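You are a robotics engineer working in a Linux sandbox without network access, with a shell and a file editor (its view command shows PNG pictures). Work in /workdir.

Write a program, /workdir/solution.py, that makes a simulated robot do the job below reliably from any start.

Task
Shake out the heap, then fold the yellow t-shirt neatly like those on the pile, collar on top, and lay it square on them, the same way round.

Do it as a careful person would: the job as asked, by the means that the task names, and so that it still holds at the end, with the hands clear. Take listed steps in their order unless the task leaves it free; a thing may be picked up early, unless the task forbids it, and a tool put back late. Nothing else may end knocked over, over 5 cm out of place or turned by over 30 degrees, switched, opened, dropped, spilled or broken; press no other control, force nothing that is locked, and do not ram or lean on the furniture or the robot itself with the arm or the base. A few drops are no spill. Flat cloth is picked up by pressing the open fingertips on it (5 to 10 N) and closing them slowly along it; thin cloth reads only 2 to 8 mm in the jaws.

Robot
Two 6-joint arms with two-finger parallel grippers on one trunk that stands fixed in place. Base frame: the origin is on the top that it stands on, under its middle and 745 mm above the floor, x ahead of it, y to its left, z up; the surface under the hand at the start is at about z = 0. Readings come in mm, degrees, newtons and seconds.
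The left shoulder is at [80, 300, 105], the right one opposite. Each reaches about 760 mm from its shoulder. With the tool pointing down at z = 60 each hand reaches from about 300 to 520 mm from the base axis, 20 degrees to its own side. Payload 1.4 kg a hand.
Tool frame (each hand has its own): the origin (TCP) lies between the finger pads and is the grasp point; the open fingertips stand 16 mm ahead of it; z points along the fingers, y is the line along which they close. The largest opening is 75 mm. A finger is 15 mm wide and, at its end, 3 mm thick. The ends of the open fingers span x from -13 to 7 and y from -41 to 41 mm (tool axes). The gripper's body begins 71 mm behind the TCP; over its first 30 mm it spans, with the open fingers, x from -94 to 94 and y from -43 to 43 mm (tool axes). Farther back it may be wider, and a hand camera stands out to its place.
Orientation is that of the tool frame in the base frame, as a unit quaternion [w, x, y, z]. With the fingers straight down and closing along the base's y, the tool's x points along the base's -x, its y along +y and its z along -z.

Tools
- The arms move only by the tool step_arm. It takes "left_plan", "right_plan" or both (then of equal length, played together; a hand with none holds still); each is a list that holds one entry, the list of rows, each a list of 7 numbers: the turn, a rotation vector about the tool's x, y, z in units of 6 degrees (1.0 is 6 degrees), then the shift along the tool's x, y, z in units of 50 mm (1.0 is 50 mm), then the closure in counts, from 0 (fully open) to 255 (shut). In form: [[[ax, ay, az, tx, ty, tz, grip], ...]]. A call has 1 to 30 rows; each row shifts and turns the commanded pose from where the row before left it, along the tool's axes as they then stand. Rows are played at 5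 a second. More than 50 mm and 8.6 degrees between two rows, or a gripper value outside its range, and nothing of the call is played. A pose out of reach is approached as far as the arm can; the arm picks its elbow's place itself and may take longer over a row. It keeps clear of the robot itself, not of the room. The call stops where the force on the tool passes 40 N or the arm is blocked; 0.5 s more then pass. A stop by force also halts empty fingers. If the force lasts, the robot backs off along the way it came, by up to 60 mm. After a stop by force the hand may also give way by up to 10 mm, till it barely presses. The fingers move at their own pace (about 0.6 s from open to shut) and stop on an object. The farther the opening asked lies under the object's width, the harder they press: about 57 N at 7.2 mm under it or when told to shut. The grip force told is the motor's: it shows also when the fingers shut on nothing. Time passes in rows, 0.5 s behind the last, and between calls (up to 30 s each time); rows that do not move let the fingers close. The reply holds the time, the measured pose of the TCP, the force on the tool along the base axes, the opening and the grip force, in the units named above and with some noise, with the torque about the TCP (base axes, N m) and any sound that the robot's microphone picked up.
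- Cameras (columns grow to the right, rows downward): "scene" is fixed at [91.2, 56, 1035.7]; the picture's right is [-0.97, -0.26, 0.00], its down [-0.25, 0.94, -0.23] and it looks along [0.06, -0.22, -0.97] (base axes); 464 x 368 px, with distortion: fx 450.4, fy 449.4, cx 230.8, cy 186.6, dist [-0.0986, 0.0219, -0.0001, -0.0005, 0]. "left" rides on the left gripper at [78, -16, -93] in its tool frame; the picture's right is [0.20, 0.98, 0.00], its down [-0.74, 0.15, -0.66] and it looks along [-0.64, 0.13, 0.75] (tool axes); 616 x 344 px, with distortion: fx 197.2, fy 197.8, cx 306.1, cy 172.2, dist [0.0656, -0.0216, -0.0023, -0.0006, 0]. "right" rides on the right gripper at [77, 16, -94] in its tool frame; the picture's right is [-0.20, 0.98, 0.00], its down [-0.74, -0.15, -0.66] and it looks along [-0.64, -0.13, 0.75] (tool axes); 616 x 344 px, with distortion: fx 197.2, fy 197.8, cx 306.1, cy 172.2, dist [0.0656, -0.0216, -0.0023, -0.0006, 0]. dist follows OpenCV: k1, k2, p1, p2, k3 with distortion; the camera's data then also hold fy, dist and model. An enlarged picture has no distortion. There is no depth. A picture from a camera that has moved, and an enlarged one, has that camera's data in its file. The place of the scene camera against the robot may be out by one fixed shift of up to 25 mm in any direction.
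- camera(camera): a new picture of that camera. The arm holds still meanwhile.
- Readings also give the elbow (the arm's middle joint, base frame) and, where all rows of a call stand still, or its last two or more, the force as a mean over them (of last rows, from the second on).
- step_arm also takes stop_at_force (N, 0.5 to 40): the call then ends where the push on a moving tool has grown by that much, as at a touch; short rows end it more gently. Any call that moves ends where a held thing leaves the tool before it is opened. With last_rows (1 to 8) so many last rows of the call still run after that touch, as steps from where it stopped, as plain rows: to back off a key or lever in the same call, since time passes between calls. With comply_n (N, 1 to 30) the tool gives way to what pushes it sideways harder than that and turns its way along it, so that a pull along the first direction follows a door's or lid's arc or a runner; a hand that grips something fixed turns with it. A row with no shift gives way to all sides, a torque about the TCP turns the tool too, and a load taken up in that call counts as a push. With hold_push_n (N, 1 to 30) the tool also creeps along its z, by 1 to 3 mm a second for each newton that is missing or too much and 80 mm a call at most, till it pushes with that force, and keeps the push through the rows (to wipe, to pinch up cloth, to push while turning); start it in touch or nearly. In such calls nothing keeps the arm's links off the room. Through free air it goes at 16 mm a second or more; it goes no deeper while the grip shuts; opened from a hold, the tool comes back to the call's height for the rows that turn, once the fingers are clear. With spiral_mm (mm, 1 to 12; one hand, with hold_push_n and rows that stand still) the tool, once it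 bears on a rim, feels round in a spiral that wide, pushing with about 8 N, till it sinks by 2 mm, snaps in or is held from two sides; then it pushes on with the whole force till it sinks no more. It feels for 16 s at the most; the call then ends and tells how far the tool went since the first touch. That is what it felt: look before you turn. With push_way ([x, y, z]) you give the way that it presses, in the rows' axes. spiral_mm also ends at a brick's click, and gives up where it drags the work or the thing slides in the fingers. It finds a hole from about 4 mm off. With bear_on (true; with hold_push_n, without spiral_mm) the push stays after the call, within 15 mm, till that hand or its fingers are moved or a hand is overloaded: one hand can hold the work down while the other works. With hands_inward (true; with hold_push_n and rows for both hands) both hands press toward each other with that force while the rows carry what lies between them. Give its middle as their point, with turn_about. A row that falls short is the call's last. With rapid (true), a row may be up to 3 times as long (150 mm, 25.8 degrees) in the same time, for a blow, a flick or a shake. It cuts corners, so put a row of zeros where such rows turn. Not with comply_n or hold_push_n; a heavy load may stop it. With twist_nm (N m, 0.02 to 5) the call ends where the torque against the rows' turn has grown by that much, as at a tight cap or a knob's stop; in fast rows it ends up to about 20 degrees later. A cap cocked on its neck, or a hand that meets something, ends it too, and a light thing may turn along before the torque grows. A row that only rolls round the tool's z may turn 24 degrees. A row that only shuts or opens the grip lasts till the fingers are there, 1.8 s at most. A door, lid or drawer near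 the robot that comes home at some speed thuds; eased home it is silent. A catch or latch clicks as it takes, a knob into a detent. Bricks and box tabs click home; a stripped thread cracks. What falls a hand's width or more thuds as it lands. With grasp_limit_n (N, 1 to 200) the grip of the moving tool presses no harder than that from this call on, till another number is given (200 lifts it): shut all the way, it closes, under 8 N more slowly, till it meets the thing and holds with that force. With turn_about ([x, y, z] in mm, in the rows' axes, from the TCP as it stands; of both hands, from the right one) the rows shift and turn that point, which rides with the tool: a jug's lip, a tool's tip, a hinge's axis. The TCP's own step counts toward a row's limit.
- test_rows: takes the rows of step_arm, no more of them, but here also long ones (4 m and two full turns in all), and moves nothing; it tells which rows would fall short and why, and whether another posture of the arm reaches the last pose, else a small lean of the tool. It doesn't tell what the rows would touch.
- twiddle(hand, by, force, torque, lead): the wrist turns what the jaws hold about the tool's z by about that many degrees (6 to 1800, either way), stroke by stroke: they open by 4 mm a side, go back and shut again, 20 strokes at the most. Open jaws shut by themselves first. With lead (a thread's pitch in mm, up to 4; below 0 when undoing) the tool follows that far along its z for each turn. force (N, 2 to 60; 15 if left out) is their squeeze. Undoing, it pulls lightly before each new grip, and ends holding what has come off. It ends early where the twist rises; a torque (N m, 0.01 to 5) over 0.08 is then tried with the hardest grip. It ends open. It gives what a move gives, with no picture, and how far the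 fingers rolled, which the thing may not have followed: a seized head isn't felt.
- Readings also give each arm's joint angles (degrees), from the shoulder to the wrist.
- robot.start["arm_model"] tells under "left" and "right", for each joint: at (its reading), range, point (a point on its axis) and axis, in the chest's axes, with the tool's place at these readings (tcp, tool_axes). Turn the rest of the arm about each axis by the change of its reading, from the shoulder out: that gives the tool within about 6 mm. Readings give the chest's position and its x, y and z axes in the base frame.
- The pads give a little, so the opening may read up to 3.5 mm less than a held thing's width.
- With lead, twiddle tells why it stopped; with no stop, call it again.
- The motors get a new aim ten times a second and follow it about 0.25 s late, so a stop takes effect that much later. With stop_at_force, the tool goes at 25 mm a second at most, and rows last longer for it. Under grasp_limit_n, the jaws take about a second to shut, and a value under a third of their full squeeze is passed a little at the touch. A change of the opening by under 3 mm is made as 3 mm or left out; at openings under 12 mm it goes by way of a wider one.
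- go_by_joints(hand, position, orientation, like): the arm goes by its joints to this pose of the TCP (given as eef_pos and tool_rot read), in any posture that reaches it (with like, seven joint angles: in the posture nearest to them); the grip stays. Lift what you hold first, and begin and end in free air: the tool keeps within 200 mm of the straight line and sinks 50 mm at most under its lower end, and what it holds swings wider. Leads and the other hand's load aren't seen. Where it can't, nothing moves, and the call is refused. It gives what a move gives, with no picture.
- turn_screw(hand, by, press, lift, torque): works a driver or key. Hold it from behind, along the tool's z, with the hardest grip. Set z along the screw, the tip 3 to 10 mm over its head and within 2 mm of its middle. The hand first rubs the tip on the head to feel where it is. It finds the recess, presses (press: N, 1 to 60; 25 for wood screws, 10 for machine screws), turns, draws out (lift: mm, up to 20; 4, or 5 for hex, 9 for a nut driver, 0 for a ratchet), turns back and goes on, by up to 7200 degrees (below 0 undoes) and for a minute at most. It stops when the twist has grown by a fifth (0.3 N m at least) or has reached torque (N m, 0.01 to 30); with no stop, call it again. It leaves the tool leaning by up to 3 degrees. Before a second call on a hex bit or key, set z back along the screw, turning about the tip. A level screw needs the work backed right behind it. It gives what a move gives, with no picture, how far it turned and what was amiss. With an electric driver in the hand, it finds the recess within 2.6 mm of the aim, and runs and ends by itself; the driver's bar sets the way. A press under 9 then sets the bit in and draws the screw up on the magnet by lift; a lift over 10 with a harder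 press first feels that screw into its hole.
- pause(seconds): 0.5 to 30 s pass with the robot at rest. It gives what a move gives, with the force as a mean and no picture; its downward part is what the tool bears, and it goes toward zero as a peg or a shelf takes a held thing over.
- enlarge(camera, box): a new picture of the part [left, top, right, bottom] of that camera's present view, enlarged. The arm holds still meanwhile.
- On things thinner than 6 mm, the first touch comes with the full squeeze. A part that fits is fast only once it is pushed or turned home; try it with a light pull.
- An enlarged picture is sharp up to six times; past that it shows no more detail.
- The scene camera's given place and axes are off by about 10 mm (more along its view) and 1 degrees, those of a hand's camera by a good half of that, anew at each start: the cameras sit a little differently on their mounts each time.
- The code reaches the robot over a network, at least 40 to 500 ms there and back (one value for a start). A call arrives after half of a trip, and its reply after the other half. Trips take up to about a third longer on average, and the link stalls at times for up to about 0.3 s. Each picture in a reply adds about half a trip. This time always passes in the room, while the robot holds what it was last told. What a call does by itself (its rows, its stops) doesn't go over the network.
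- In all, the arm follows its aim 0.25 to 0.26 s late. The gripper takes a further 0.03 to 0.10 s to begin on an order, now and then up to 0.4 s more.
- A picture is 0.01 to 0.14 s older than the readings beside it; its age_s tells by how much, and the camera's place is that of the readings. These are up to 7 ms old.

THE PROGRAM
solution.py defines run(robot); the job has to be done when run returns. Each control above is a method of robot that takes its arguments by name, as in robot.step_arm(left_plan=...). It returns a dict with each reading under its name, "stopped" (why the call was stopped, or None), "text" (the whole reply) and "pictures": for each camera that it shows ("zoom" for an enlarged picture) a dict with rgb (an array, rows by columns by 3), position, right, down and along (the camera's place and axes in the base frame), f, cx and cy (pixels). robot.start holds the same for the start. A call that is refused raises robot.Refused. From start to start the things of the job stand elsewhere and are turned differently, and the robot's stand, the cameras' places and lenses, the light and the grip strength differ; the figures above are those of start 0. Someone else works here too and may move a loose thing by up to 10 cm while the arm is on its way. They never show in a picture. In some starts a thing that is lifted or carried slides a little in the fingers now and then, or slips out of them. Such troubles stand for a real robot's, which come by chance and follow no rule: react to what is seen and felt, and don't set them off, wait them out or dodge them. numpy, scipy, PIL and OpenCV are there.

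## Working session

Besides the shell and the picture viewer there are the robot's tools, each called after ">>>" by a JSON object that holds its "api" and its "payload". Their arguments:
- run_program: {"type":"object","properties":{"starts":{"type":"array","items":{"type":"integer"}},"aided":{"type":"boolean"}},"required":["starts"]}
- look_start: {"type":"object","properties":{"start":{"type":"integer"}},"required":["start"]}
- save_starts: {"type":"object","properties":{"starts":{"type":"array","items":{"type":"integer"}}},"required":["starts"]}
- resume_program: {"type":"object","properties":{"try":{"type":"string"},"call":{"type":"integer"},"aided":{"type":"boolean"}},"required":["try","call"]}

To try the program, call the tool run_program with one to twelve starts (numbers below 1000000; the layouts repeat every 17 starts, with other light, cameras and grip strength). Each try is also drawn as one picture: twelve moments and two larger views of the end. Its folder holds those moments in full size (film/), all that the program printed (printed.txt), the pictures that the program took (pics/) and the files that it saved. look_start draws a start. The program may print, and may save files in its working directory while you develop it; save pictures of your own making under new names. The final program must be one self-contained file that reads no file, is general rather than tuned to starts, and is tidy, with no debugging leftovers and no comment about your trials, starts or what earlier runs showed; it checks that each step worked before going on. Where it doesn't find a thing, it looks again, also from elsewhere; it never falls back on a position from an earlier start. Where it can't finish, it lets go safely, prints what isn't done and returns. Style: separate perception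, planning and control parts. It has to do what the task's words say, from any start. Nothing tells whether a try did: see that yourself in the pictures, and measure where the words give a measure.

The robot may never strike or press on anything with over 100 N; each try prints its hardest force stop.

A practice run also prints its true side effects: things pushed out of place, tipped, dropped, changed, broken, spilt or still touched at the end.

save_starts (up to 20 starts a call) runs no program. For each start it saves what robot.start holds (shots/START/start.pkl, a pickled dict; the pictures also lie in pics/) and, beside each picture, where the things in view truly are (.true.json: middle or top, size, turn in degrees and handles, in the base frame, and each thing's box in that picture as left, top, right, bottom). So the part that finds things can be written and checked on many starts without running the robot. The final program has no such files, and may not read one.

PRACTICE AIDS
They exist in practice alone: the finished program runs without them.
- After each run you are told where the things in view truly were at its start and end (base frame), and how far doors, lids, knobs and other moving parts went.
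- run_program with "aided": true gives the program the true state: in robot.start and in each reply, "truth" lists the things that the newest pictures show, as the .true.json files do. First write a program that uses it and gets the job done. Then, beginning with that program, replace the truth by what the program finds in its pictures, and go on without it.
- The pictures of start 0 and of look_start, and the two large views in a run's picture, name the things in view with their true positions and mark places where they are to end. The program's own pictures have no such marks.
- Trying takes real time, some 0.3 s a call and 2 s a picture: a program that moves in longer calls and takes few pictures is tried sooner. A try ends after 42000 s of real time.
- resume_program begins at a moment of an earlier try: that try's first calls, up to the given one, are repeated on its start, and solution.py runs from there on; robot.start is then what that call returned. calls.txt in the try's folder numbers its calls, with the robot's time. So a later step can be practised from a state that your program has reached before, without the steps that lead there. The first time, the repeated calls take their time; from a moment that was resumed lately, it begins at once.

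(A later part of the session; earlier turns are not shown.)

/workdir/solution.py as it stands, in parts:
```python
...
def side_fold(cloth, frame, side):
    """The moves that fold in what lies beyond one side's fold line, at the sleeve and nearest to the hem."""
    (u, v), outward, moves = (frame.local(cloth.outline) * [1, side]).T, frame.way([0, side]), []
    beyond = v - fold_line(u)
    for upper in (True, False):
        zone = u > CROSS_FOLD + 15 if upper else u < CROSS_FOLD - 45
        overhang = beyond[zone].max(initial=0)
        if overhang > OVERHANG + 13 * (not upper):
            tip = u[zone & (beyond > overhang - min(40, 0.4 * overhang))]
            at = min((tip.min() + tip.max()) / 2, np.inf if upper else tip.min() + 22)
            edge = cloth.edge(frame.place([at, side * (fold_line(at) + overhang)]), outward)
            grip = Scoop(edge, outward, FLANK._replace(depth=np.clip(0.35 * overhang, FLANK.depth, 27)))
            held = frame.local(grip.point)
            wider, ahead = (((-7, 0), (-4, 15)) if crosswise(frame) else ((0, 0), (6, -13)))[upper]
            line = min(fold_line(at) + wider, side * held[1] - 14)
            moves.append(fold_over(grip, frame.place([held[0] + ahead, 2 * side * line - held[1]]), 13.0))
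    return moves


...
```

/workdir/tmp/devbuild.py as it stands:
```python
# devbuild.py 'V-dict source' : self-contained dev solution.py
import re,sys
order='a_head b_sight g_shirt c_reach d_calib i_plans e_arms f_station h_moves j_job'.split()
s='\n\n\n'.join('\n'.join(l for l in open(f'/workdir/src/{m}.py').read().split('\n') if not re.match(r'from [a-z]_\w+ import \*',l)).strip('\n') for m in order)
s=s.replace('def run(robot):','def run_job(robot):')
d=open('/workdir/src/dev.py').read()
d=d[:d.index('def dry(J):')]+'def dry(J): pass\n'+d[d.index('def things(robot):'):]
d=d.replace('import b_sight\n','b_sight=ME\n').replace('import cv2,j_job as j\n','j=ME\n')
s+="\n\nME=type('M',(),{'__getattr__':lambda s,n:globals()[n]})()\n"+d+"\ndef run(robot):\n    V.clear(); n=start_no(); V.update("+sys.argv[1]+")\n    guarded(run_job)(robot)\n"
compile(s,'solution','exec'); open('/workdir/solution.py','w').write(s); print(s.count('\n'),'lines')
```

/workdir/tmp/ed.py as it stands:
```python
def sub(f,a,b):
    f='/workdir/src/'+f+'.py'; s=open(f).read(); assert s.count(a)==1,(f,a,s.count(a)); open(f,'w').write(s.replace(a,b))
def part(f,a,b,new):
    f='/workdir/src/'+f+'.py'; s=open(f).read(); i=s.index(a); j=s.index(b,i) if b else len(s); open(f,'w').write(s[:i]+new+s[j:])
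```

```bash
cd /workdir; cat src/h_moves.py
```

```text
from f_station import *
# =============================================================================
# Control: handling the cloth and the pile
# =============================================================================

PILE_PRESS, TABLE_PRESS, STUCK, SKIM = 25.0, 7.0, 14.0, 2.5


def stiffness(hand, point):
    """How many newtons the fingertips press for each mm that they are aimed below the table."""
    return np.interp(np.linalg.norm(point[:2] - foot(hand)), [170, 260, 350, 450, 560], [4.5, 2.8, 2.4, 1.8, 1.0])


class Handler:
    """Pinches cloth, and hangs, lays and carries it; slides the pile."""

    def __init__(self, station):
        self.station, self.arms, self.cell = station, station.arms, station.cell
        self.alarmed = False

    def press(self, poses, force, opening=None):
        """Sets the fingertips down at these poses, pressing with about that force."""
        arms, stiff = self.arms, {hand: stiffness(hand, p) for hand, p in poses.items()}
        paths = {hand: np.vstack([arms.now[hand], (arms.now[hand] + p) / 2, p + np.c_[[14, 5, 2 - force / stiff[hand]]] * UP])
                 for hand, p in poses.items()}
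        for _ in range(4):
            with contextlib.suppress(Bumped):
                arms.play(paths, opening)
            amiss = {hand: force - arms.force(hand)[2] for hand in poses}
            paths = {hand: arms.now[hand] - np.c_[[0, min(0.8 * lack / stiff[hand], 6)]] * UP
                     for hand, lack in amiss.items() if not -5 < lack < 3.5}
            if not paths:
                return

    def hover(self, poses, opening, height=135.0):
        """Brings the hands over these poses."""
        self.arms.follow(approach(self.cell, self.arms.now, poses, height), opening)

    def lag(self, hand, grip):
        """How far the fingertips trail their aim in the direction of the grip's sweep, as a shift that would make up for it."""
        aim = self.arms.now[hand]
        inward = -grip.sense(aim[3]) * direction(aim[3] + 90)
        return (tips_of(aim) - tips_of(self.arms.measured(hand)))[:2] @ inward, np.r_[inward, np.zeros(4)]

    def shut(self, grips, paths, opening):
        """Shuts the fingers along the paths; where the sweeping one sticks to the table, it is eased until it slides."""
        arms, scoops = self.arms, [hand for hand in paths if grips[hand].sweep]
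        paths = {hand: path - path[0] + arms.now[hand] for hand, path in paths.items()}
        before = {hand: self.lag(hand, grips[hand])[0] for hand in scoops}
        arms.play({hand: path[:3] for hand, path in paths.items()}, {hand: opening[hand] * CLOSING[1:3, 0] for hand in paths})
        for _ in range(3):
            easing = {}
            for hand in scoops:
                lag, inward = self.lag(hand, grips[hand])
                short = lag - before[hand] - (arms.now[hand] - paths[hand][2]) @ inward
                self.station.robot.note('mid', hand, round(before[hand], 1), round(lag, 1), 'short', round(short, 1), arms.force(hand), arms.gap(hand))  # DEV
                if short > STUCK:
                    rise = 0.35 * max(arms.force(hand)[2], 6) / stiffness(hand, arms.now[hand])
                    easing[hand] = arms.now[hand] + np.c_[[0, 0.7, 1]] * rise * UP + np.c_[[0, 0, 0.4]] * short * inward
            if not easing:
                break
            arms.play(easing)
        fade = np.linspace(1, [0, 0, 0.5, 0, 0, 0], len(CLOSING) - 2)
        arms.play({hand: path[2:] + fade * (arms.now[hand] - path[2]) for hand, path in paths.items()},
                  {hand: opening[hand] * CLOSING[3:, 0] for hand in paths})

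    def pinch(self, grips, closed):
        """Closes the fingers along the table; a hand that gets too few layers tries once more, farther in."""
        arms, hands = self.arms, list(grips)
        paths = {hand: grip.closing(closed[hand]) for hand, grip in grips.items()}
        opening = {hand: grip.width(closed[hand]) for hand, grip in grips.items()}
        middle = np.mean([grip.point for grip in grips.values()], 0)
        for force in (11.0, 13.0):
            landing = {hand: paths[hand][0] for hand in hands}
            if force > 11:
                arms.grip({hand: max(arms.gap(hand), 12.0) for hand in hands})
                self.station.rise(hands, 25.0)
                self.hover(landing, opening, 0.0)
            self.press(landing, force)
            with contextlib.suppress(Bumped):
                self.shut(grips, {hand: paths[hand] for hand in hands}, opening)
            for hand in hands:
                grip, lag = grips[hand], self.lag(hand, grips[hand])[0]
                self.station.robot.note('pinched', hand, type(grip).__name__, round(grip.opening), 'lag', round(lag, 1), 'gap', arms.gap(hand), tips_of(arms.measured(hand)) - np.r_[grip.point, 0])  # DEV
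                inward = 4 * unit(middle - grip.point) - 5 * grip.outward
                more_dip = np.clip((12 - lag) / 4, -2.5, 2.5) * (grip.dip > 0)
                paths[hand] = grip.closing(closed[hand] + np.r_[inward, np.zeros(4)], more_dip)
                opening[hand] += 12.0
            hands = [hand for hand in hands if not arms.holds(hand) or arms.gap(hand) < grips[hand].gap]
            if not hands:
                return
        if any(not arms.holds(hand) or arms.gap(hand) < 0.6 * grips[hand].gap for hand in hands):
            with contextlib.suppress(Slipped):
                self.station.rise(grips, 14.0)
            self.let_go({hand: grip.outward for hand, grip in grips.items()}, gently=True)
            raise Missed("the fingers did not catch the cloth")

    def take(self, ways, cloth):
        """Makes the pinch of the first of these ways that the hands can get to, and gives that way."""
        for way in ways:
            grips, closed = way[:2]
            try:
                self.hover({hand: grip.closing(closed[hand])[0] for hand, grip in grips.items()},
                           {hand: grip.width(closed[hand]) for hand, grip in grips.items()})
            except NoWay:
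                continue
            self.alarmed = not self.alarmed and cloth.has_left(self.station.scene())
            if self.alarmed:
                raise Missed("the shirt has been moved")
            self.station.robot.note('take', closed, {h: p[-1] for h, p in way[2].items()})  # DEV
            self.pinch(grips, closed)
            self.station.robot.probe('pinched', closed)  # DEV
            return way
        raise NoWay("the hands cannot get to the cloth")

    def let_go(self, ways, gently=False):
        """Opens the fingers so that only the one on the given side moves, strokes the cloth down that way, and lifts them.

        Done `gently`, the stroke is shorter and climbs, so that it does not push what lies underneath.
        """
        arms = self.arms
        slipped = [arms.gap(hand) for hand in ways]  # DEV
        self.station.robot.probe('held', ways, True)  # DEV
        openings, opened, paths = releasing(self.cell, arms.now, ways, gently)
        widths = {hand: max(opening, 30) + arms.gap(hand) for hand, opening in openings.items()}
        with contextlib.suppress(Bumped):
            arms.play(opened, {hand: width * np.array([0.45, 0.77, 1.0]) for hand, width in widths.items()})
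            self.station.robot.note('opened', list(openings.values()), slipped)  # DEV
            self.station.robot.probe('opened', ways)  # DEV
            if paths:
                return arms.play(paths)
        arms.grip(widths)
        self.station.rise(ways)

    def put_down(self):
        """Lowers what the hands may still hold, and lets go of it."""
        arms = self.arms
        hands = list(filter(arms.holds, SIDE))
        if not hands:
            return
        if max(arms.now[hand][2] for hand in hands) > 150:
            with contextlib.suppress(NoWay):
                self.station.park([hand for hand in SIDE if hand not in hands])
            with contextlib.suppress(NoWay, Slipped):
                arms.play(draping(self.cell, arms.now, hands))
        with contextlib.suppress(Slipped):
            self.station.rise(hands, min(PILE_TOP + 50 - min(arms.now[hand][2] for hand in hands), -1.0))
        arms.grip({hand: 40.0 for hand in hands})
        self.station.rise(hands)

    def carry(self, options, cloth, pace=45.0, gently=False):
        """Makes the first set of simultaneous moves that can be made; if the cloth slips, it is taken back to where it lay."""
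        grips, _, paths, courses = self.take((way for moves in options for way in carries(self.cell, self.arms.now, moves, pace)), cloth)
        better = {hand: corrected(path, grips[hand], courses[hand], tips_of(self.arms.measured(hand))[:2]) for hand, path in paths.items()}
        for share in (1.0, 0.5):
            blend = {hand: path + share * (better[hand] - path) for hand, path in paths.items()}
            if self.cell.worst_strain(self.arms.now, blend) < 1.2:
                self.station.robot.note('corrected', share, {h: (better[h] - p)[-1, :2] for h, p in paths.items()})  # DEV
                paths = blend
                break
        try:
            if self.station.robot.stage == '5' and V.get('peek'):  # DEV
                z = next(iter(paths.values()))[:, 2]; high = np.flatnonzero(z > z.max() - 14); at = 0  # DEV
                for k, cut in enumerate((high[0], high[-1], np.flatnonzero(z > 150)[-1])):  # DEV
                    if cut > at: self.arms.play({h: p[at:cut + 1] for h, p in paths.items()}); at = cut  # DEV
                    self.station.robot.probe(f'way{k}', paths, True)  # DEV
                paths = {h: p[at:] for h, p in paths.items()}  # DEV
            self.arms.play(paths)
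        except (Slipped, Bumped) as trouble:
            with contextlib.suppress(Slipped, Bumped):
                self.arms.play(self.arms.way_back)
            self.let_go({hand: grip.outward for hand, grip in grips.items()}, gently=True)
            raise Missed(trouble)
        self.let_go({hand: unit(course[-1, :2] - course[-2, :2]) for hand, course in courses.items()}, gently)

    def slack_span(self):
        """A little less than the distance between the hands' fingertips."""
        left, right = (tips_of(self.arms.measured(hand)) for hand in SIDE)
        return np.linalg.norm(left - right) - 12

    def stretch(self, hang, widest):
        """Draws the raised hands apart until the cloth is taut."""
        hang.span = widest
        with contextlib.suppress(NoWay):
            self.arms.move(sequence(hang.aloft(*hang.top)), pace=10, stop_at_force=7)
        hang.span = self.slack_span()

    def shake_out(self, pairs, cloth, lay):
        """Holds the cloth up by the first pair of grips that can be made, shakes it and lays it out."""
        ways = (way for grips in pairs for way in lifts(self.cell, self.arms.now, grips, lay.widest))
        _, _, paths, hang = self.take(ways, cloth)
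        try:
            try:
                self.arms.play(paths)
            except Bumped:
                self.station.robot.note('Bumped aloft', self.arms.now)  # DEV
                hang.span = self.slack_span()
            if lay.widest:
                self.stretch(hang, lay.widest)
            self.station.robot.note('span', hang.span)  # DEV
            self.arms.play(hang.laying(self.arms.now, lay))
        except Setback as trouble:
            self.put_down()
            raise Slipped(trouble)
        self.let_go({hand: direction(lay.stroke * side) for hand, side in SIDE.items()})

    def drag(self, hand, path):
        """Presses the open fingers on the pile and takes it along the path, making up for the arm's give; tells where it got to."""
        arms, path = self.arms, path + 8 * UP
        self.hover({hand: path[0]}, {hand: OPEN}, 190.0)
        with contextlib.suppress(Bumped):
            arms.play({hand: np.linspace(arms.now[hand], path[0], 4)})
            self.station.robot.note('over pile', tips_of(arms.measured(hand)), arms.force(hand))  # DEV
            arms.play({hand: np.tile(path[0], (8, 1))}, hold_push_n=PILE_PRESS / 2)
            self.station.robot.note('on pile', tips_of(arms.measured(hand)), arms.force(hand))  # DEV
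            arms.play({hand: np.vstack([np.tile(path[0], (7, 1)), path])}, hold_push_n=PILE_PRESS)
            for _ in range(2):
                lag = path[-1, :2] - arms.measured(hand)[:2]
                if np.linalg.norm(lag) > 10:
                    self.push_by(hand, lag)
            self.push_by(hand, arms.measured(hand)[:2] - arms.now[hand][:2])
        reached = tips_of(arms.measured(hand))[:2]
        self.station.rise([hand], 65.0)
        arms.settle(hand)
        return reached

    def push_by(self, hand, shift):
        shares = np.linspace(0, 1, 2 + int(np.linalg.norm(shift) / 15))[:, None]
        self.arms.play({hand: self.arms.now[hand] + shares * np.r_[shift, np.zeros(4)]}, hold_push_n=PILE_PRESS)

    def skim(self, hand, path):
        """Takes fingertips that press on the table along the path just above it: higher where they rub, else ever lower."""
        arms = self.arms
        touch = tips_of(arms.measured(hand))[2]
        level, lowest = min(touch, 2.0) + SKIM, min(touch, -2.0) + SKIM
        rise = level + 1 - tips_of(arms.now[hand])[2]
        marks = [0, *range(6, len(path) - 2, 3), len(path) - 1]
        for first, last in zip(marks, marks[1:]):
            part = path[first:last + 1] - path[first] + arms.now[hand]
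            arms.play({hand: part + np.minimum(np.arange(len(part)), 1)[:, None] * rise * UP})
            height, rub = tips_of(arms.measured(hand))[2], arms.force(hand)[2]
            self.station.robot.note('part', round(level, 1), tips_of(arms.measured(hand)), arms.force(hand))  # DEV
            if rub > TABLE_PRESS:
                level = np.clip(height + 1, level, touch + 2 * SKIM)
            elif rub < 2:
                level = max(min(level, height) - 0.7, lowest)
            rise = np.clip(0.8 * (level - height), -3, 3) + 0.15 * (rub - 2) * (rub > TABLE_PRESS)

    def push(self, options):
        """Makes the first of these pushes that a hand can get to, and takes it back before it rises; gives the frame reached."""
        arms = self.arms
        for hand, path, way, end in itertools.islice(options, 8):
            try:
                self.hover({hand: path[0] + 70 * UP}, {hand: SHUT}, 190.0)
            except NoWay:
                continue
            self.press({hand: path[0]}, TABLE_PRESS)
            self.station.robot.note('down', tips_of(arms.measured(hand)), arms.force(hand))  # DEV
            with contextlib.suppress(Bumped):
                self.skim(hand, path)
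            self.station.robot.note('pushed', tips_of(arms.measured(hand)), tips_of(path[-1]), arms.measured(hand)[3:], path[-1, 3:], arms.force(hand))  # DEV
            self.station.robot.probe('pushed', [hand])  # DEV
            arms.play({hand: arms.now[hand] + np.c_[[0, 15, 35, 45]] * np.r_[-way, 0.4, 0, 0, 0]})
            self.station.rise([hand], 100.0)
            arms.settle(hand)
            return end
        raise NoWay("no way to push the pile")
```

```bash
cd /workdir; sed -n 272,388p src/i_plans.py; cat src/g_shirt.py
```

```text
    """How far each hand opens, the paths on which they do, and the paths of the stroke and the rise, if there is room for them."""
    choices = itertools.product((38 if gently else 48, 34, 20, 8), repeat=len(ways))
    for choice in sorted(choices, key=lambda choice: -sum(choice) - min(choice)):
        openings = dict(zip(ways, choice))
        keys = {hand: leaving(now[hand], way, openings[hand], 10.0 * gently) for hand, way in ways.items()}
        opened = {hand: np.linspace(now[hand], poses[0], 4) for hand, poses in keys.items()}
        paths = cell.worst_strain(now, opened) < 1.3 and cell.rows(
            {**now, **{hand: poses[0] for hand, poses in keys.items()}}, {hand: poses[1:] for hand, poses in keys.items()}, (), 22.0, 20.0)
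        if paths:
            return openings, opened, {hand: kept_up(path, max(openings[hand], 30)) for hand, path in paths.items()}
    return openings, opened, None


def kept_up(path, opening):
    """The path, raised where leaning would bring one of the open fingertips lower than they start."""
    lowest = tips_of(path)[:, 2] - opening / 2 * abs(tool_axes(path)[:, 2, 1])
    return path + np.maximum(lowest[0] - lowest, 0)[:, None] * UP


def corrected(path, grip, course, held):
    """A path that ends where the cloth belongs which is really held, rather than the grip's point."""
    miss, way = np.clip(held - grip.point, -11, 11), unit(course[0, :2] - grip.point)
    shift = np.linspace(miss, turned(miss - 2 * (miss @ way) * way, course[-1, 3]), len(path))
    return path + np.pad(shift, ((0, 0), (0, 4)))


def landings(cell, hand, grip, closed, course):
    """The choices of poses in which to let go at the end of a course: the mirror image of the pinch is best."""
    *tip, turn = course[-1]
    back = unit(grip.point - course[0, :2])
    sense, skew = grip.sense(closed[3]), round(2 * wrap(closed[3] - bearing(back) - 90, 180))
    lean = closed[4:] + (RELEASE_LEAN - closed[4:] @ back) * back
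    return cell.choices(hand, np.array(tip), closed[3] + turn - skew, (min(skew, 0) - 27, max(skew, 0) + 27),
                        sense * np.array([48, 34, 18, 0, -18, -36]), turned(lean, turn), (-sense * STROKE_ROOM, 0.0))


def carries(cell, now, moves, pace):
    """Ways to make one move, or two at once, best first, as (grips, poses at the pinch, paths, courses) by hand."""
    options = []
    for hands in itertools.permutations(SIDE, len(moves)):
        grips, courses = (dict(zip(hands, part)) for part in zip(*moves))
        for found in pinches(cell, now, grips):
            for cost, closed in found[:21:20]:
                choices = {hand: landings(cell, hand, grips[hand], closed[hand], courses[hand]) for hand in hands}
                options += [(cost + more, grips, courses, closed, end) for more, end in cell.matches(choices, now)[:1]]
    for cost, grips, courses, closed, end in sorted(options, key=lambda option: option[0])[:4]:
        keys = {hand: along_course(hand, closed[hand], end[hand], courses[hand]) for hand in grips}
        paths = cell.rows({**now, **closed}, keys, [-1], pace, 15)
        cell.last_cost = cost  # DEV
        if paths:
            yield grips, closed, paths, courses


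# =============================================================================
# Planning: holding the shirt up and laying it out
# =============================================================================

HANG_TOPS = ((565.0, 455.0), (600.0, 428.0))
LAY_SHIFTS = ((0, 0), (15, 0), (15, 15), (30, 15), (50, 25), (80, 35))


class Lay(NamedTuple):
    """How cloth that hangs `length` from the hands is laid out; y and slant count towards the pile's side."""
    length: float
    x: float
    y: float
    stroke: float
    slant: float = 0.0
    shakes: int = 0
    sweep: float = 50.0
    pace: float = 55.0
    widest: float = 0.0


BY_CUFFS = Lay(280, 220, 20, stroke=120, shakes=2, pace=70, widest=490)
BY_HEM = Lay(400, 175, 0, stroke=170, slant=5.0)
BY_FLANK = Lay(330, 200, 10, stroke=170)
BY_FOLD_LINE = Lay(222, 243, -12, stroke=150, slant=-3.0, sweep=180)
BY_FOLD = Lay(200, 248, -10, stroke=170, slant=-3.0, sweep=190)


def holding(hand, xy, z, spin, under_shelf):
    """A pose for holding cloth: the higher and farther out it is, the more the tool leans."""
    heading, radius = bearing(xy - foot(hand)), np.linalg.norm(xy - foot(hand))
    lean = np.interp(z, [0, 140, 330, 460], [np.interp(radius, [160, 280, 520, 650], [-12, 16, 16, 45]), 45, 85, 100])
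    if under_shelf:
        heading = np.interp(z, [200, 400], [heading, SIDE[hand] * np.interp(xy[1] * SIDE[hand], [-50, 120], [-15, 20])])
    roll = np.interp(z, [100, 350], [100, 70 if under_shelf else 103])
    return on_tips([*xy, z, heading + np.clip(spin - heading, -roll, roll), *(lean * direction(heading))])


class Hang:
    """Both hands holding the cloth, their fingertips `span` apart; `top` is the x and z to which they raise it."""

    def __init__(self, cell, span, spins, top):
        self.cell, self.span, self.spins, self.top = cell, span, spins, top

    def pair(self, middle, z, turn=0.0):
        return {hand: holding(hand, middle + side * self.span / 2 * direction(90 + turn), z, self.spins[hand] + turn,
                              side != self.cell.open_side) for hand, side in SIDE.items()}

    def aside(self, widest=0.0):
        """The y of the hands' middle that keeps them from under the shelf."""
        return self.cell.open_side * max(widest / 2 - 118, self.span / 2 - 110)

    def aloft(self, x, z, widest=0.0):
        return self.pair([x, self.aside(widest)], z)

    def laying(self, now, lay):
        """Paths that shake the cloth, lower its edge to the table, and lay it out by drawing the hands back."""
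        side, (far, high) = self.cell.open_side, self.top
        shakes = [self.aloft(far + 10, z) for z in (high - 85, high + 5) * lay.shakes]
        for shaking, (more, inward) in itertools.product((shakes, []) if shakes else ([],), LAY_SHIFTS):
            x, stages = lay.x + more, []
            for ahead, z in ((620, np.clip(lay.length + 35, 400, high)), (620, lay.length + 14), (620 - lay.sweep, lay.length - 18),
                             (min(x + 200, 770 - lay.sweep - 0.85 * lay.length), 158), (x + 55, 42), (x, 4)):
                y = lay.y - inward + (ahead - x) * np.tan(np.radians(lay.slant))
from b_sight import *
# =============================================================================
# Perception: the shirt's shape
# =============================================================================
# Points of a shirt are (u, v): u runs from the hem to the collar, v across from the middle.

LENGTH, HALF_WIDTH = 437.0, 159.0
HALF_OUTLINE = np.array([(0, HALF_WIDTH), (257, HALF_WIDTH), (255, 201), (333, 243), (392, 139), (426, 61), (LENGTH, 50),
                         (426, 28), (423, 0)])
FLOWER, CUFF, EDGE_HEIGHT = np.array([290.0, 0.0]), np.array([300.0, 240.0]), 3.0
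SIDE_FOLD, HEM_FOLD, CROSS_FOLD, PILE_TOP = 85.0, 72.0, 210.0, 50.0
FOLDED_MIDDLE, FOLDED_SIZE = np.array([(CROSS_FOLD + LENGTH) / 2, 0.0]), np.array([LENGTH - CROSS_FOLD, 188.0])


class Frame:
    """A place and a heading on the table."""

    def __init__(self, point, heading, local=(0.0, 0.0)):
        self.origin, self.heading = point - turned(local, heading), float(heading)

    def place(self, points):
        return self.origin + turned(points, self.heading)

    def local(self, points):
        return turned(np.asarray(points) - self.origin, -self.heading)

    def way(self, local):
        return unit(turned(local, self.heading))


def fold_line(u):
    """The v of a side's fold: inside the pile's edge, and more so at the hem, since the cloth spreads when it is turned over."""
    return np.interp(u, [0, 280], [HEM_FOLD, SIDE_FOLD])


def pattern(sides=(), start=0.0, end=LENGTH, line=fold_line):
    """Points round a shirt whose `sides` (1, -1) are folded in, and of which u = `start` to `end` is left."""
    mask = np.zeros((500, 460), np.uint8)
    cv2.fillPoly(mask, [(np.vstack([HALF_OUTLINE, HALF_OUTLINE[::-1] * [1, -1]]) + [10, 250]).astype(np.int32)], 1)
    mask[:, :int(start) + 10] = mask[:, int(end) + 11:] = 0
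    for side in sides:
        mask[(np.arange(500)[:, None] - 250) * side > line(np.arange(460) - 10)] = 0
    return cv2.findContours(mask, cv2.RETR_EXTERNAL, cv2.CHAIN_APPROX_NONE)[0][0][::8, 0] - [10.0, 250.0]


STRIP, FOLDED = pattern((1, -1)), pattern((1, -1), CROSS_FOLD)
PILED = FOLDED_MIDDLE + 0.96 * (pattern((1, -1), CROSS_FOLD, line=lambda u: FOLDED_SIZE[1] / 2 + 0 * u) - FOLDED_MIDDLE)
SKIRT = pattern()[pattern()[:, 0] < 220]


def match(patch, points, guess, shift=80, turn=25, pivot=None):
    """The frame near `guess` that lays a pattern's points on the outline, and the share of them that lie on it."""
    middle = points.mean(0) if pivot is None else pivot
    steps = np.arange(-shift, shift + 1, 10.0)
    places = guess.place(middle) + np.stack(np.meshgrid(steps, steps), -1).reshape(-1, 2)
    trials = []
    for heading in guess.heading + np.arange(-turn, turn + 1, 5.0):
        laid = places[:, None] + turned(points - middle, heading)
        score = np.where(lookup(patch.seen, laid), np.exp(-(lookup(patch.inside, laid) / 12)**2), 0.5).mean(1)
        trials.append((score.max(), *places[score.argmax()], heading))

    def misses(values):
        cells = Frame(values[:2], values[2], middle).place(shown) - MAP_ORIGIN
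        return ndimage.map_coordinates(patch.inside, cells.T, float, order=1, mode="nearest")

    values = np.array(max(trials)[1:])
    shown = points[lookup(patch.seen, Frame(values[:2], values[2], middle).place(points))]
    if len(shown) < len(points) / 4:
        return guess, 0.0
    values = least_squares(misses, values, loss="cauchy", f_scale=6.0, x_scale=[3.0, 3.0, 1.0]).x
    return Frame(values[:2], wrap(values[2]), middle), float((abs(misses(values)) < 10).mean())


def has_seam(cloth, frame):
    """Whether a darker line runs along the edge that the frame takes for the hem."""
    edge = np.array([cloth.edge(frame.place([0, v]), frame.way([-1, 0]), 3.0, 25.0) for v in range(-130, 131, 10)])
    points = edge[:, None, None] + turned(np.stack(np.meshgrid(range(2, 32), range(-4, 5, 2)), -1), frame.heading)
    green = cv2.GaussianBlur(cloth.rgb[..., 1].astype(np.float32), (0, 0), 0.8)
    shade = ndimage.map_coordinates(green, np.moveaxis(points - MAP_ORIGIN, -1, 0), order=1).mean(1)
    dips = np.minimum(shade[:, :-8], shade[:, 8:]) / np.maximum(shade[:, 4:-4], 1) - 1
    return np.median(ndimage.maximum_filter1d(dips, 3, axis=1), 0).max() > 0.04


def find_skirt(cloth, guess):
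    """The frame of a shirt whose hem and lower flanks lie flat, or None."""
    found = [match(cloth, SKIRT, guess, 40, 10)]
    found += [match(cloth, SKIRT, Frame(cloth.centre, heading, SKIRT.mean(0)), 180, 45) for heading in range(0, 360, 90)]
    found = [(frame, fit) for frame, fit in found if fit > 0.7 and lookup(cloth.inside, frame.place(SKIRT.mean(0))) > 40]
    return max(found, key=lambda one: one[1] + 0.35 * has_seam(cloth, one[0]))[0] if found else None


def without_fold(side):
    """The part of the outline that stays where it is when that side is folded in."""
    points = pattern([side])
    return points[points[:, 1] * side < fold_line(points[:, 0]) - 8]


def without_corner(points, side):
    return points[(points[:, 0] > 180) | (points[:, 1] * side < 0)]


def lies_spread(cloth, frame, side):
    """Whether the hem's corner and the sleeve on that side, and the collar on the other, lie spread out, as far as they are seen."""
    points = frame.place(np.array([(22, HALF_WIDTH - 27), (80, HALF_WIDTH - 21), (305, 190), (416, -48)]) * [1, side])
    return ((lookup(cloth.inside, points) > 0) | ~lookup(cloth.seen, points)).all()


def flat_edge(cloth, frame):
    """Points on the outline of the shirt's lower part, which lies flat, and the outward directions there."""
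    outline = ndimage.gaussian_filter1d(cloth.outline, 2, axis=0, mode="wrap")
    (u, v), chosen = frame.local(outline).T, ndimage.minimum_filter1d(lookup(cloth.seen, outline), 20, mode="wrap")
    hem, flank = (abs(u) < 15) & (abs(v) < HALF_WIDTH - 15), (abs(abs(v) - HALF_WIDTH) < 12) & (u > 15) & (u < 160)
    chosen = np.flatnonzero(chosen & (hem | flank))[::6]
    outward = turned(np.where(hem[:, None], [-1, 0], np.sign(v)[:, None] * [0, 1]), frame.heading)
    return at_height(outline[chosen], EDGE_HEIGHT), at_height(outward[chosen], 0.0)


def patch_in(view, colour, z):
    """The area and the middle of the patch of that colour, taken to lie at height z."""
    try:
        top = Cloth([TableMap([view], z)], colour)
    except Setback:
        return 0.0, None
    return top.area, top.centre


def folded_frame(top, guess=None):
    """The frame of a folded shirt that lies face up, by its outline and its print or a guess, and how well it fits."""
    if top.flower is not None:
        return match(top, PILED, Frame(top.flower, 0.0, FLOWER), 10, 180, FLOWER)
    if guess is None:
        raise Setback("the print of the folded shirt does not show")
    return match(top, PILED, Frame(top.centre, guess.heading, FOLDED_MIDDLE), 20, 30)


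def margins(top, pile):
    """By how much a shirt reaches beyond the pile's fold, first flank, collar and second flank; slivers do not count."""
    core = pile.local(np.argwhere(top.inside >= min(10, top.inside.max())) + MAP_ORIGIN)
    low, high = np.percentile(core, [0.3, 99.7], axis=0) - FOLDED_MIDDLE
    return np.r_[-low, high] + 10 - np.tile(FOLDED_SIZE / 2, 2)
```

```bash
cd /workdir/tmp; cat > e54.py <<'EOF'
from ed import *
sub('i_plans', "((0, 0), (6, -13)))[upper]", "((0, 0), (6, -1)))[upper]")
EOF
python e54.py
python devbuild.py 'hangs=6,once=1'; (timeout 560 python drybuilt.py /workdir/solution.py 0 > d0.txt 2>&1 &) ; timeout 560 python drybuilt.py /workdir/solution.py 3 > d3.txt 2>&1; sleep 15; tail -5 d0.txt d3.txt
```

```text
2495 linestail: option used in invalid context -- 5
```

```bash
cd /workdir/tmp; for f in d0.txt d3.txt; do echo == $f; tail -n 6 $f | cut -c1-220; done
```

```text
== d0.txt
0 sim 423.2 cpu 94.7 The shirt lies folded on the pile. []
== d3.txt
3 sim 375.8 cpu 107.3 The shirt lies folded on the pile. []
```

```bash
cd /workdir; rm -rf tmp/src045; cp -r src tmp/src045; cp solution.py tmp/sol_045_dev.py; df -h /workdir | tail -1
```

```text
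/dev/vda        252G   11G   72G  13% /
```

>>> {"api": "run_program", "payload": {"starts": [233,234,236,238,239,240,235,237,241,242,244,245], "aided": true}}

```text
start 233: the program ran to its end; ended at 564 s after 354 calls; force stops 0; side effects: none; picture: runs/045_start233/film.png
truly, at the start (base frame, mm): yellow t-shirt middle [169.0, 35.0, 28.0], its own corners (two of the hem, then the upper outer ends) [[227.0, 5.0, 2.0], [216.0, 96.0, 2.0], [192.0, 129.0, 1.0], [196.0, -54.0, 1.0]], the middle of its top edge [75.0, 75.0, 2.0], 20% lying open; folded pink t-shirt middle [333.0, -559.0, 39.0], turned 84.0 degrees; folded green t-shirt middle [323.0, -557.0, 18.0], turned 81.0 degrees; shirt board middle [327.0, -563.0, 4.0], turned 83.0 degrees
truly, at the end (base frame, mm): yellow t-shirt middle [334.0, -559.0, 63.0], its own corners (two of the hem, then the upper outer ends) [[236.0, -598.0, 51.0], [262.0, -453.0, 45.0], [261.0, -562.0, 56.0], [295.0, -513.0, 65.0]], the middle of its top edge [215.0, -546.0, 51.0], 28% lying open; folded pink t-shirt middle [325.0, -564.0, 39.0], turned 84.0 degrees; folded green t-shirt middle [315.0, -562.0, 18.0], turned 82.0 degrees; shirt board middle [319.0, -569.0, 4.0], turned 83.0 degrees

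start 234: the program ran to its end; ended at 443 s after 342 calls; force stops 0; side effects: none; picture: runs/045_start234/film.png
truly, at the start (base frame, mm): yellow t-shirt middle [180.0, -20.0, 28.0], its own corners (two of the hem, then the upper outer ends) [[241.0, -44.0, 2.0], [222.0, 46.0, 2.0], [194.0, 76.0, 1.0], [216.0, -106.0, 1.0]], the middle of its top edge [83.0, 10.0, 2.0], 20% lying open; folded pink t-shirt middle [403.0, -598.0, 39.0], turned 60.0 degrees; folded green t-shirt middle [395.0, -601.0, 18.0], turned 58.0 degrees; shirt board middle [396.0, -599.0, 4.0], turned 59.0 degrees
truly, at the end (base frame, mm): yellow t-shirt middle [414.0, -608.0, 66.0], its own corners (two of the hem, then the upper outer ends) [[315.0, -607.0, 55.0], [363.0, -542.0, 52.0], [366.0, -658.0, 69.0], [387.0, -556.0, 75.0]], the middle of its top edge [316.0, -548.0, 51.0], 25% lying open; folded pink t-shirt middle [406.0, -598.0, 39.0], turned 67.0 degrees; folded green t-shirt middle [397.0, -604.0, 18.0], turned 64.0 degrees; shirt board middle [400.0, -601.0, 4.0], turned 65.0 degrees

start 236: the program ran to its end; ended at 444 s after 309 calls; force stops 0; side effects: none; picture: runs/045_start236/film.png
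truly, at the start (base frame, mm): yellow t-shirt middle [225.0, 96.0, 28.0], its own corners (two of the hem, then the upper outer ends) [[290.0, 99.0, 2.0], [235.0, 173.0, 2.0], [198.0, 189.0, 1.0], [293.0, 32.0, 1.0]], the middle of its top edge [123.0, 84.0, 2.0], 21% lying open; folded pink t-shirt middle [394.0, -455.0, 39.0], turned 105.0 degrees; folded green t-shirt middle [384.0, -467.0, 18.0], turned 102.0 degrees; shirt board middle [390.0, -460.0, 4.0], turned 104.0 degrees
truly, at the end (base frame, mm): yellow t-shirt middle [405.0, -443.0, 67.0], its own corners (two of the hem, then the upper outer ends) [[313.0, -458.0, 58.0], [318.0, -407.0, 69.0], [387.0, -482.0, 73.0], [353.0, -428.0, 73.0]], the middle of its top edge [295.0, -456.0, 51.0], 24% lying open; folded pink t-shirt middle [387.0, -457.0, 39.0], turned 105.0 degrees; folded green t-shirt middle [377.0, -470.0, 18.0], turned 102.0 degrees; shirt board middle [383.0, -464.0, 4.0], turned 103.0 degrees

start 238: the program ran to its end; ended at 566 s after 375 calls; force stops 0; side effects: none; picture: runs/045_start238/film.png
truly, at the start (base frame, mm): yellow t-shirt middle [237.0, -42.0, 28.0], its own corners (two of the hem, then the upper outer ends) [[299.0, -62.0, 2.0], [273.0, 26.0, 2.0], [243.0, 54.0, 1.0], [279.0, -126.0, 1.0]], the middle of its top edge [137.0, -19.0, 2.0], 21% lying open; folded pink t-shirt middle [345.0, -627.0, 39.0], turned 105.0 degrees; folded green t-shirt middle [335.0, -640.0, 18.0], turned 102.0 degrees; shirt board middle [341.0, -633.0, 4.0], turned 103.0 degrees
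truly, at the end (base frame, mm): yellow t-shirt middle [359.0, -617.0, 63.0], its own corners (two of the hem, then the upper outer ends) [[280.0, -672.0, 52.0], [283.0, -566.0, 57.0], [268.0, -620.0, 52.0], [307.0, -587.0, 64.0]], the middle of its top edge [237.0, -631.0, 51.0], 29% lying open; folded pink t-shirt middle [346.0, -624.0, 39.0], turned 99.0 degrees; folded green t-shirt middle [335.0, -635.0, 18.0], turned 96.0 degrees; shirt board middle [341.0, -630.0, 4.0], turned 98.0 degrees

start 239: the program ran to its end; ended at 446 s after 333 calls; force stops 0; side effects: none; picture: runs/045_start239/film.png
truly, at the start (base frame, mm): yellow t-shirt middle [217.0, -106.0, 28.0], its own corners (two of the hem, then the upper outer ends) [[277.0, -133.0, 2.0], [261.0, -42.0, 2.0], [234.0, -11.0, 1.0], [250.0, -194.0, 1.0]], the middle of its top edge [121.0, -72.0, 2.0], 21% lying open; folded pink t-shirt middle [385.0, -597.0, 39.0], turned 109.0 degrees; folded green t-shirt middle [376.0, -607.0, 18.0], turned 106.0 degrees; shirt board middle [382.0, -603.0, 4.0], turned 108.0 degrees
truly, at the end (base frame, mm): yellow t-shirt middle [390.0, -591.0, 66.0], its own corners (two of the hem, then the upper outer ends) [[316.0, -648.0, 53.0], [305.0, -554.0, 52.0], [343.0, -630.0, 68.0], [348.0, -578.0, 81.0]], the middle of its top edge [282.0, -612.0, 51.0], 27% lying open; folded pink t-shirt middle [384.0, -593.0, 39.0], turned 104.0 degrees; folded green t-shirt middle [374.0, -606.0, 18.0], turned 101.0 degrees; shirt board middle [379.0, -600.0, 4.0], turned 103.0 degrees

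start 240: the program ran to its end; ended at 600 s after 427 calls; force stops 0; side effects: none; picture: runs/045_start240/film.png
truly, at the start (base frame, mm): yellow t-shirt middle [227.0, -41.0, 28.0], its own corners (two of the hem, then the upper outer ends) [[288.0, -63.0, 2.0], [266.0, 26.0, 2.0], [237.0, 55.0, 1.0], [265.0, -126.0, 1.0]], the middle of its top edge [128.0, -13.0, 2.0], 21% lying open; folded pink t-shirt middle [316.0, -535.0, 39.0], turned 67.0 degrees; folded green t-shirt middle [307.0, -540.0, 18.0], turned 65.0 degrees; shirt board middle [310.0, -538.0, 4.0], turned 66.0 degrees
truly, at the end (base frame, mm): yellow t-shirt middle [312.0, -536.0, 65.0], its own corners (two of the hem, then the upper outer ends) [[225.0, -547.0, 68.0], [265.0, -460.0, 52.0], [252.0, -542.0, 71.0], [282.0, -487.0, 65.0]], the middle of its top edge [195.0, -498.0, 51.0], 28% lying open; folded pink t-shirt middle [299.0, -534.0, 39.0], turned 69.0 degrees; folded green t-shirt middle [289.0, -538.0, 18.0], turned 67.0 degrees; shirt board middle [292.0, -538.0, 4.0], turned 68.0 degrees

start 235: the program ran to its end; ended at 606 s after 404 calls; force stops 0; side effects: none; picture: runs/045_start235/film.png
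truly, at the start (base frame, mm): yellow t-shirt middle [235.0, 43.0, 28.0], its own corners (two of the hem, then the upper outer ends) [[171.0, 58.0, 2.0], [203.0, -28.0, 2.0], [235.0, -54.0, 1.0], [187.0, 123.0, 1.0]], the middle of its top edge [336.0, 26.0, 2.0], 20% lying open; folded pink t-shirt middle [68.0, 576.0, 39.0], turned -90.0 degrees; folded green t-shirt middle [78.0, 579.0, 18.0], turned -93.0 degrees
truly, at the end (base frame, mm): yellow t-shirt middle [61.0, 561.0, 66.0], its own corners (two of the hem, then the upper outer ends) [[153.0, 623.0, 62.0], [141.0, 531.0, 58.0], [94.0, 612.0, 65.0], [139.0, 558.0, 67.0]], the middle of its top edge [163.0, 541.0, 51.0], 26% lying open

start 237: the program ran to its end; ended at 509 s after 365 calls; force stops 0; side effects: none; picture: runs/045_start237/film.png
truly, at the start (base frame, mm): yellow t-shirt middle [342.0, 52.0, 28.0], its own corners (two of the hem, then the upper outer ends) [[277.0, 62.0, 2.0], [316.0, -21.0, 2.0], [350.0, -44.0, 1.0], [288.0, 128.0, 1.0]], the middle of its top edge [443.0, 44.0, 2.0], 20% lying open; folded pink t-shirt middle [149.0, 578.0, 39.0], turned -96.0 degrees; folded green t-shirt middle [159.0, 575.0, 18.0], turned -98.0 degrees; shirt board middle [154.0, 582.0, 4.0], turned -97.0 degrees
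truly, at the end (base frame, mm): yellow t-shirt middle [158.0, 577.0, 63.0], its own corners (two of the hem, then the upper outer ends) [[243.0, 626.0, 59.0], [251.0, 543.0, 56.0], [176.0, 639.0, 64.0], [218.0, 523.0, 69.0]], the middle of its top edge [266.0, 557.0, 51.0], 26% lying open; folded pink t-shirt middle [166.0, 582.0, 39.0], turned -92.0 degrees; folded green t-shirt middle [176.0, 584.0, 18.0], turned -95.0 degrees; shirt board middle [170.0, 590.0, 4.0], turned -94.0 degrees

start 241: the program ran to its end; ended at 447 s after 337 calls; force stops 0; side effects: none; picture: runs/045_start241/film.png
truly, at the start (base frame, mm): yellow t-shirt middle [270.0, 39.0, 28.0], its own corners (two of the hem, then the upper outer ends) [[205.0, 37.0, 2.0], [259.0, -38.0, 2.0], [296.0, -54.0, 1.0], [203.0, 104.0, 1.0]], the middle of its top edge [372.0, 50.0, 2.0], 20% lying open; folded pink t-shirt middle [94.0, 536.0, 39.0], turned -92.0 degrees; folded green t-shirt middle [104.0, 537.0, 18.0], turned -95.0 degrees; shirt board middle [100.0, 540.0, 4.0], turned -93.0 degrees
truly, at the end (base frame, mm): yellow t-shirt middle [86.0, 523.0, 64.0], its own corners (two of the hem, then the upper outer ends) [[183.0, 568.0, 58.0], [168.0, 486.0, 54.0], [127.0, 585.0, 64.0], [139.0, 470.0, 76.0]], the middle of its top edge [197.0, 534.0, 51.0], 26% lying open; folded pink t-shirt middle [101.0, 532.0, 39.0], turned -85.0 degrees

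start 242: the program ran to its end; ended at 820 s after 504 calls; force stops 0; side effects: none; picture: runs/045_start242/film.png
truly, at the start (base frame, mm): yellow t-shirt middle [233.0, 14.0, 28.0], its own corners (two of the hem, then the upper outer ends) [[169.0, 4.0, 2.0], [231.0, -64.0, 2.0], [270.0, -76.0, 1.0], [159.0, 70.0, 1.0]], the middle of its top edge [333.0, 36.0, 2.0], 21% lying open; folded pink t-shirt middle [76.0, 579.0, 39.0], turned -92.0 degrees; folded green t-shirt middle [86.0, 580.0, 18.0], turned -95.0 degrees; shirt board middle [81.0, 583.0, 4.0], turned -93.0 degrees
truly, at the end (base frame, mm): yellow t-shirt middle [72.0, 567.0, 65.0], its own corners (two of the hem, then the upper outer ends) [[131.0, 676.0, 53.0], [120.0, 538.0, 56.0], [158.0, 611.0, 57.0], [140.0, 535.0, 65.0]], the middle of its top edge [177.0, 562.0, 59.0], 27% lying open

start 244: the program ran to its end; ended at 498 s after 343 calls; force stops 0; side effects: none; picture: runs/045_start244/film.png
truly, at the start (base frame, mm): yellow t-shirt middle [320.0, 35.0, 28.0], its own corners (two of the hem, then the upper outer ends) [[264.0, 70.0, 2.0], [267.0, -22.0, 2.0], [288.0, -57.0, 1.0], [301.0, 126.0, 1.0]], the middle of its top edge [410.0, -14.0, 2.0], 20% lying open; folded pink t-shirt middle [183.0, 564.0, 39.0], turned -59.0 degrees; folded green t-shirt middle [188.0, 569.0, 18.0], turned -61.0 degrees; shirt board middle [185.0, 571.0, 4.0], turned -60.0 degrees
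truly, at the end (base frame, mm): yellow t-shirt middle [185.0, 553.0, 65.0], its own corners (two of the hem, then the upper outer ends) [[231.0, 623.0, 57.0], [256.0, 593.0, 60.0], [178.0, 625.0, 72.0], [267.0, 551.0, 67.0]], the middle of its top edge [290.0, 598.0, 51.0], 25% lying open; folded pink t-shirt middle [187.0, 569.0, 39.0], turned -51.0 degrees; folded green t-shirt middle [187.0, 577.0, 18.0], turned -54.0 degrees; shirt board middle [184.0, 578.0, 4.0], turned -53.0 degrees

start 245: the program ran to its end; ended at 518 s after 374 calls; force stops 0; side effects: none; picture: runs/045_start245/film.png
truly, at the start (base frame, mm): yellow t-shirt middle [325.0, 90.0, 28.0], its own corners (two of the hem, then the upper outer ends) [[260.0, 91.0, 2.0], [309.0, 14.0, 2.0], [346.0, -5.0, 1.0], [262.0, 158.0, 1.0]], the middle of its top edge [427.0, 94.0, 2.0], 21% lying open; folded pink t-shirt middle [172.0, 663.0, 39.0], turned -69.0 degrees; folded green t-shirt middle [181.0, 672.0, 18.0], turned -72.0 degrees; shirt board middle [175.0, 670.0, 4.0], turned -70.0 degrees
truly, at the end (base frame, mm): yellow t-shirt middle [181.0, 665.0, 64.0], its own corners (two of the hem, then the upper outer ends) [[251.0, 732.0, 54.0], [269.0, 656.0, 53.0], [205.0, 720.0, 67.0], [265.0, 636.0, 68.0]], the middle of its top edge [293.0, 695.0, 50.0], 27% lying open
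```

```bash
cd /workdir/tmp; python p7.py 045; python z1.py 045; grep -h . ../runs/045_start*/printed.txt | grep -v '^ ' | cut -c1-150 | tail -20
```

```text
045 233 R fold   7 collar  12 right  36 left  -4 size [247. 221.]
045 234 R fold   3 collar   8 right  -8 left   7 size [240. 188.]
045 236 R fold  10 collar -11 right  18 left -15 size [227. 193.]
045 238 R fold  15 collar  12 right  34 left   1 size [256. 224.]
045 239 R fold  -2 collar  -0 right  16 left   2 size [226. 208.]
045 240 R fold   3 collar   8 right  18 left  -7 size [240. 200.]
045 235 L fold -10 collar  -5 right   6 left  16 size [215. 211.]
045 237 L fold  -4 collar  -3 right  -0 left   5 size [222. 194.]
045 241 L fold   7 collar -11 right   4 left -10 size [225. 183.]
045 242 L fold  -7 collar   7 right   9 left   5 size [229. 203.]
045 244 L fold  -1 collar  -4 right  15 left  15 size [224. 219.]
045 245 L fold  -7 collar   7 right  11 left  -5 size [229. 195.]
045 233 R packet   -4.7 pile  179.2 handsturn   -0.5 span 128>151 | aim-pile  -4.5 | fit-pile  -1.9 edge  -3.4 neck v  -12 flower v    4 mid v  -10 u  330 cants  [('r', '7.3'), ('l', '4.2'), ('l', '4.5')]
045 234 R packet   -1.9 pile  170.4 handsturn  -12.3 span 128>151 | aim-pile  -4.5 | fit-pile  -5.7 edge  -1.6 neck v   -1 flower v    0 mid v    5 u  324 cants  [('r', '6.9'), ('l', '7.6')]
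045 236 R packet  -10.7 pile  187.5 handsturn   13.7 span 128>151 | aim-pile  -4.5 | fit-pile  -5.6 edge  -5.7 neck v  -24 flower v    7 mid v  -10 u  312 cants  [('r', '7.5'), ('l', '2.6'), ('l', '4.8')]
045 238 R packet    4.2 pile  185.3 handsturn   -3.4 span 128>151 | aim-pile  -4.5 | fit-pile  -4.2 edge  -5.0 neck v  -11 flower v    6 mid v   -8 u  326 cants  [('r', '6.4'), ('l', '5.8')]
045 239 R packet  -11.2 pile  187.8 handsturn   14.4 span 128>151 | aim-pile  -4.6 | fit-pile  -3.5 edge   0.4 neck v   -7 flower v    5 mid v    1 u  324 cants  [('r', '7.5'), ('l', '6.0')]
045 240 R packet   -2.5 pile  175.1 handsturn   -7.0 span 128>151 | aim-pile  -4.6 | fit-pile  -0.5 edge  -0.2 neck v   -1 flower v    2 mid v   -6 u  323 cants  [('r', '7.0'), ('l', '3.1'), ('l', '4.0')]
045 235 L packet  -86.8 pile   13.8 handsturn  -75.3 span 128>151 | aim-pile   4.0 | fit-pile  -3.9 edge  -3.0 neck v  -31 flower v  -18 mid v   -2 u  328 cants  [('l', '4.1'), ('r', '7.8'), ('l', '5.1')]
045 237 L packet  -91.0 pile   12.3 handsturn  -72.6 span 128>151 | aim-pile   4.0 | fit-pile  -2.2 edge  -1.9 neck v  -18 flower v   -9 mid v   -1 u  323 cants  [('l', '5.7'), ('r', '6.7')]
045 241 L packet  -92.5 pile   12.8 handsturn  -70.8 span 128>151 | aim-pile   4.0 | fit-pile  -2.2 edge  -3.8 neck v   -3 flower v   -1 mid v   -9 u  314 cants  [('l', '6.4'), ('r', '5.6')]
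045 242 L packet  -93.7 pile   11.2 handsturn  -71.1 span 128>151 | aim-pile   4.0 | fit-pile  -2.0 edge  -0.6 neck v    9 flower v   -7 mid v   -3 u  333 cants  [('l', '3.8'), ('r', '6.6'), ('l', '4.5')]
045 244 L packet  -93.6 pile   18.4 handsturn  -64.0 span 128>151 | aim-pile   4.0 | fit-pile  -8.1 edge  -4.3 neck v  -54 flower v  -21 mid v  -11 u  320 cants  [('l', '4.2'), ('r', '6.9'), ('l', '4.2')]
045 245 L packet  -88.4 pile   16.4 handsturn  -71.2 span 128>151 | aim-pile   4.0 | fit-pile  -3.5 edge  -1.4 neck v  -23 flower v   -9 mid v   -7 u  332 cants  [('l', '6.6'), ('r', '6.8')]
The shirt lies folded on the pile.
The shirt lies folded on the pile.
The shirt lies folded on the pile.
The shirt lies folded on the pile.
The shirt lies folded on the pile.
The shirt lies folded on the pile.
The shirt lies folded on the pile.
The shirt lies folded on the pile.
The shirt lies folded on the pile.
The shirt lies folded on the pile.
The shirt lies folded on the pile.
The shirt lies folded on the pile.
```

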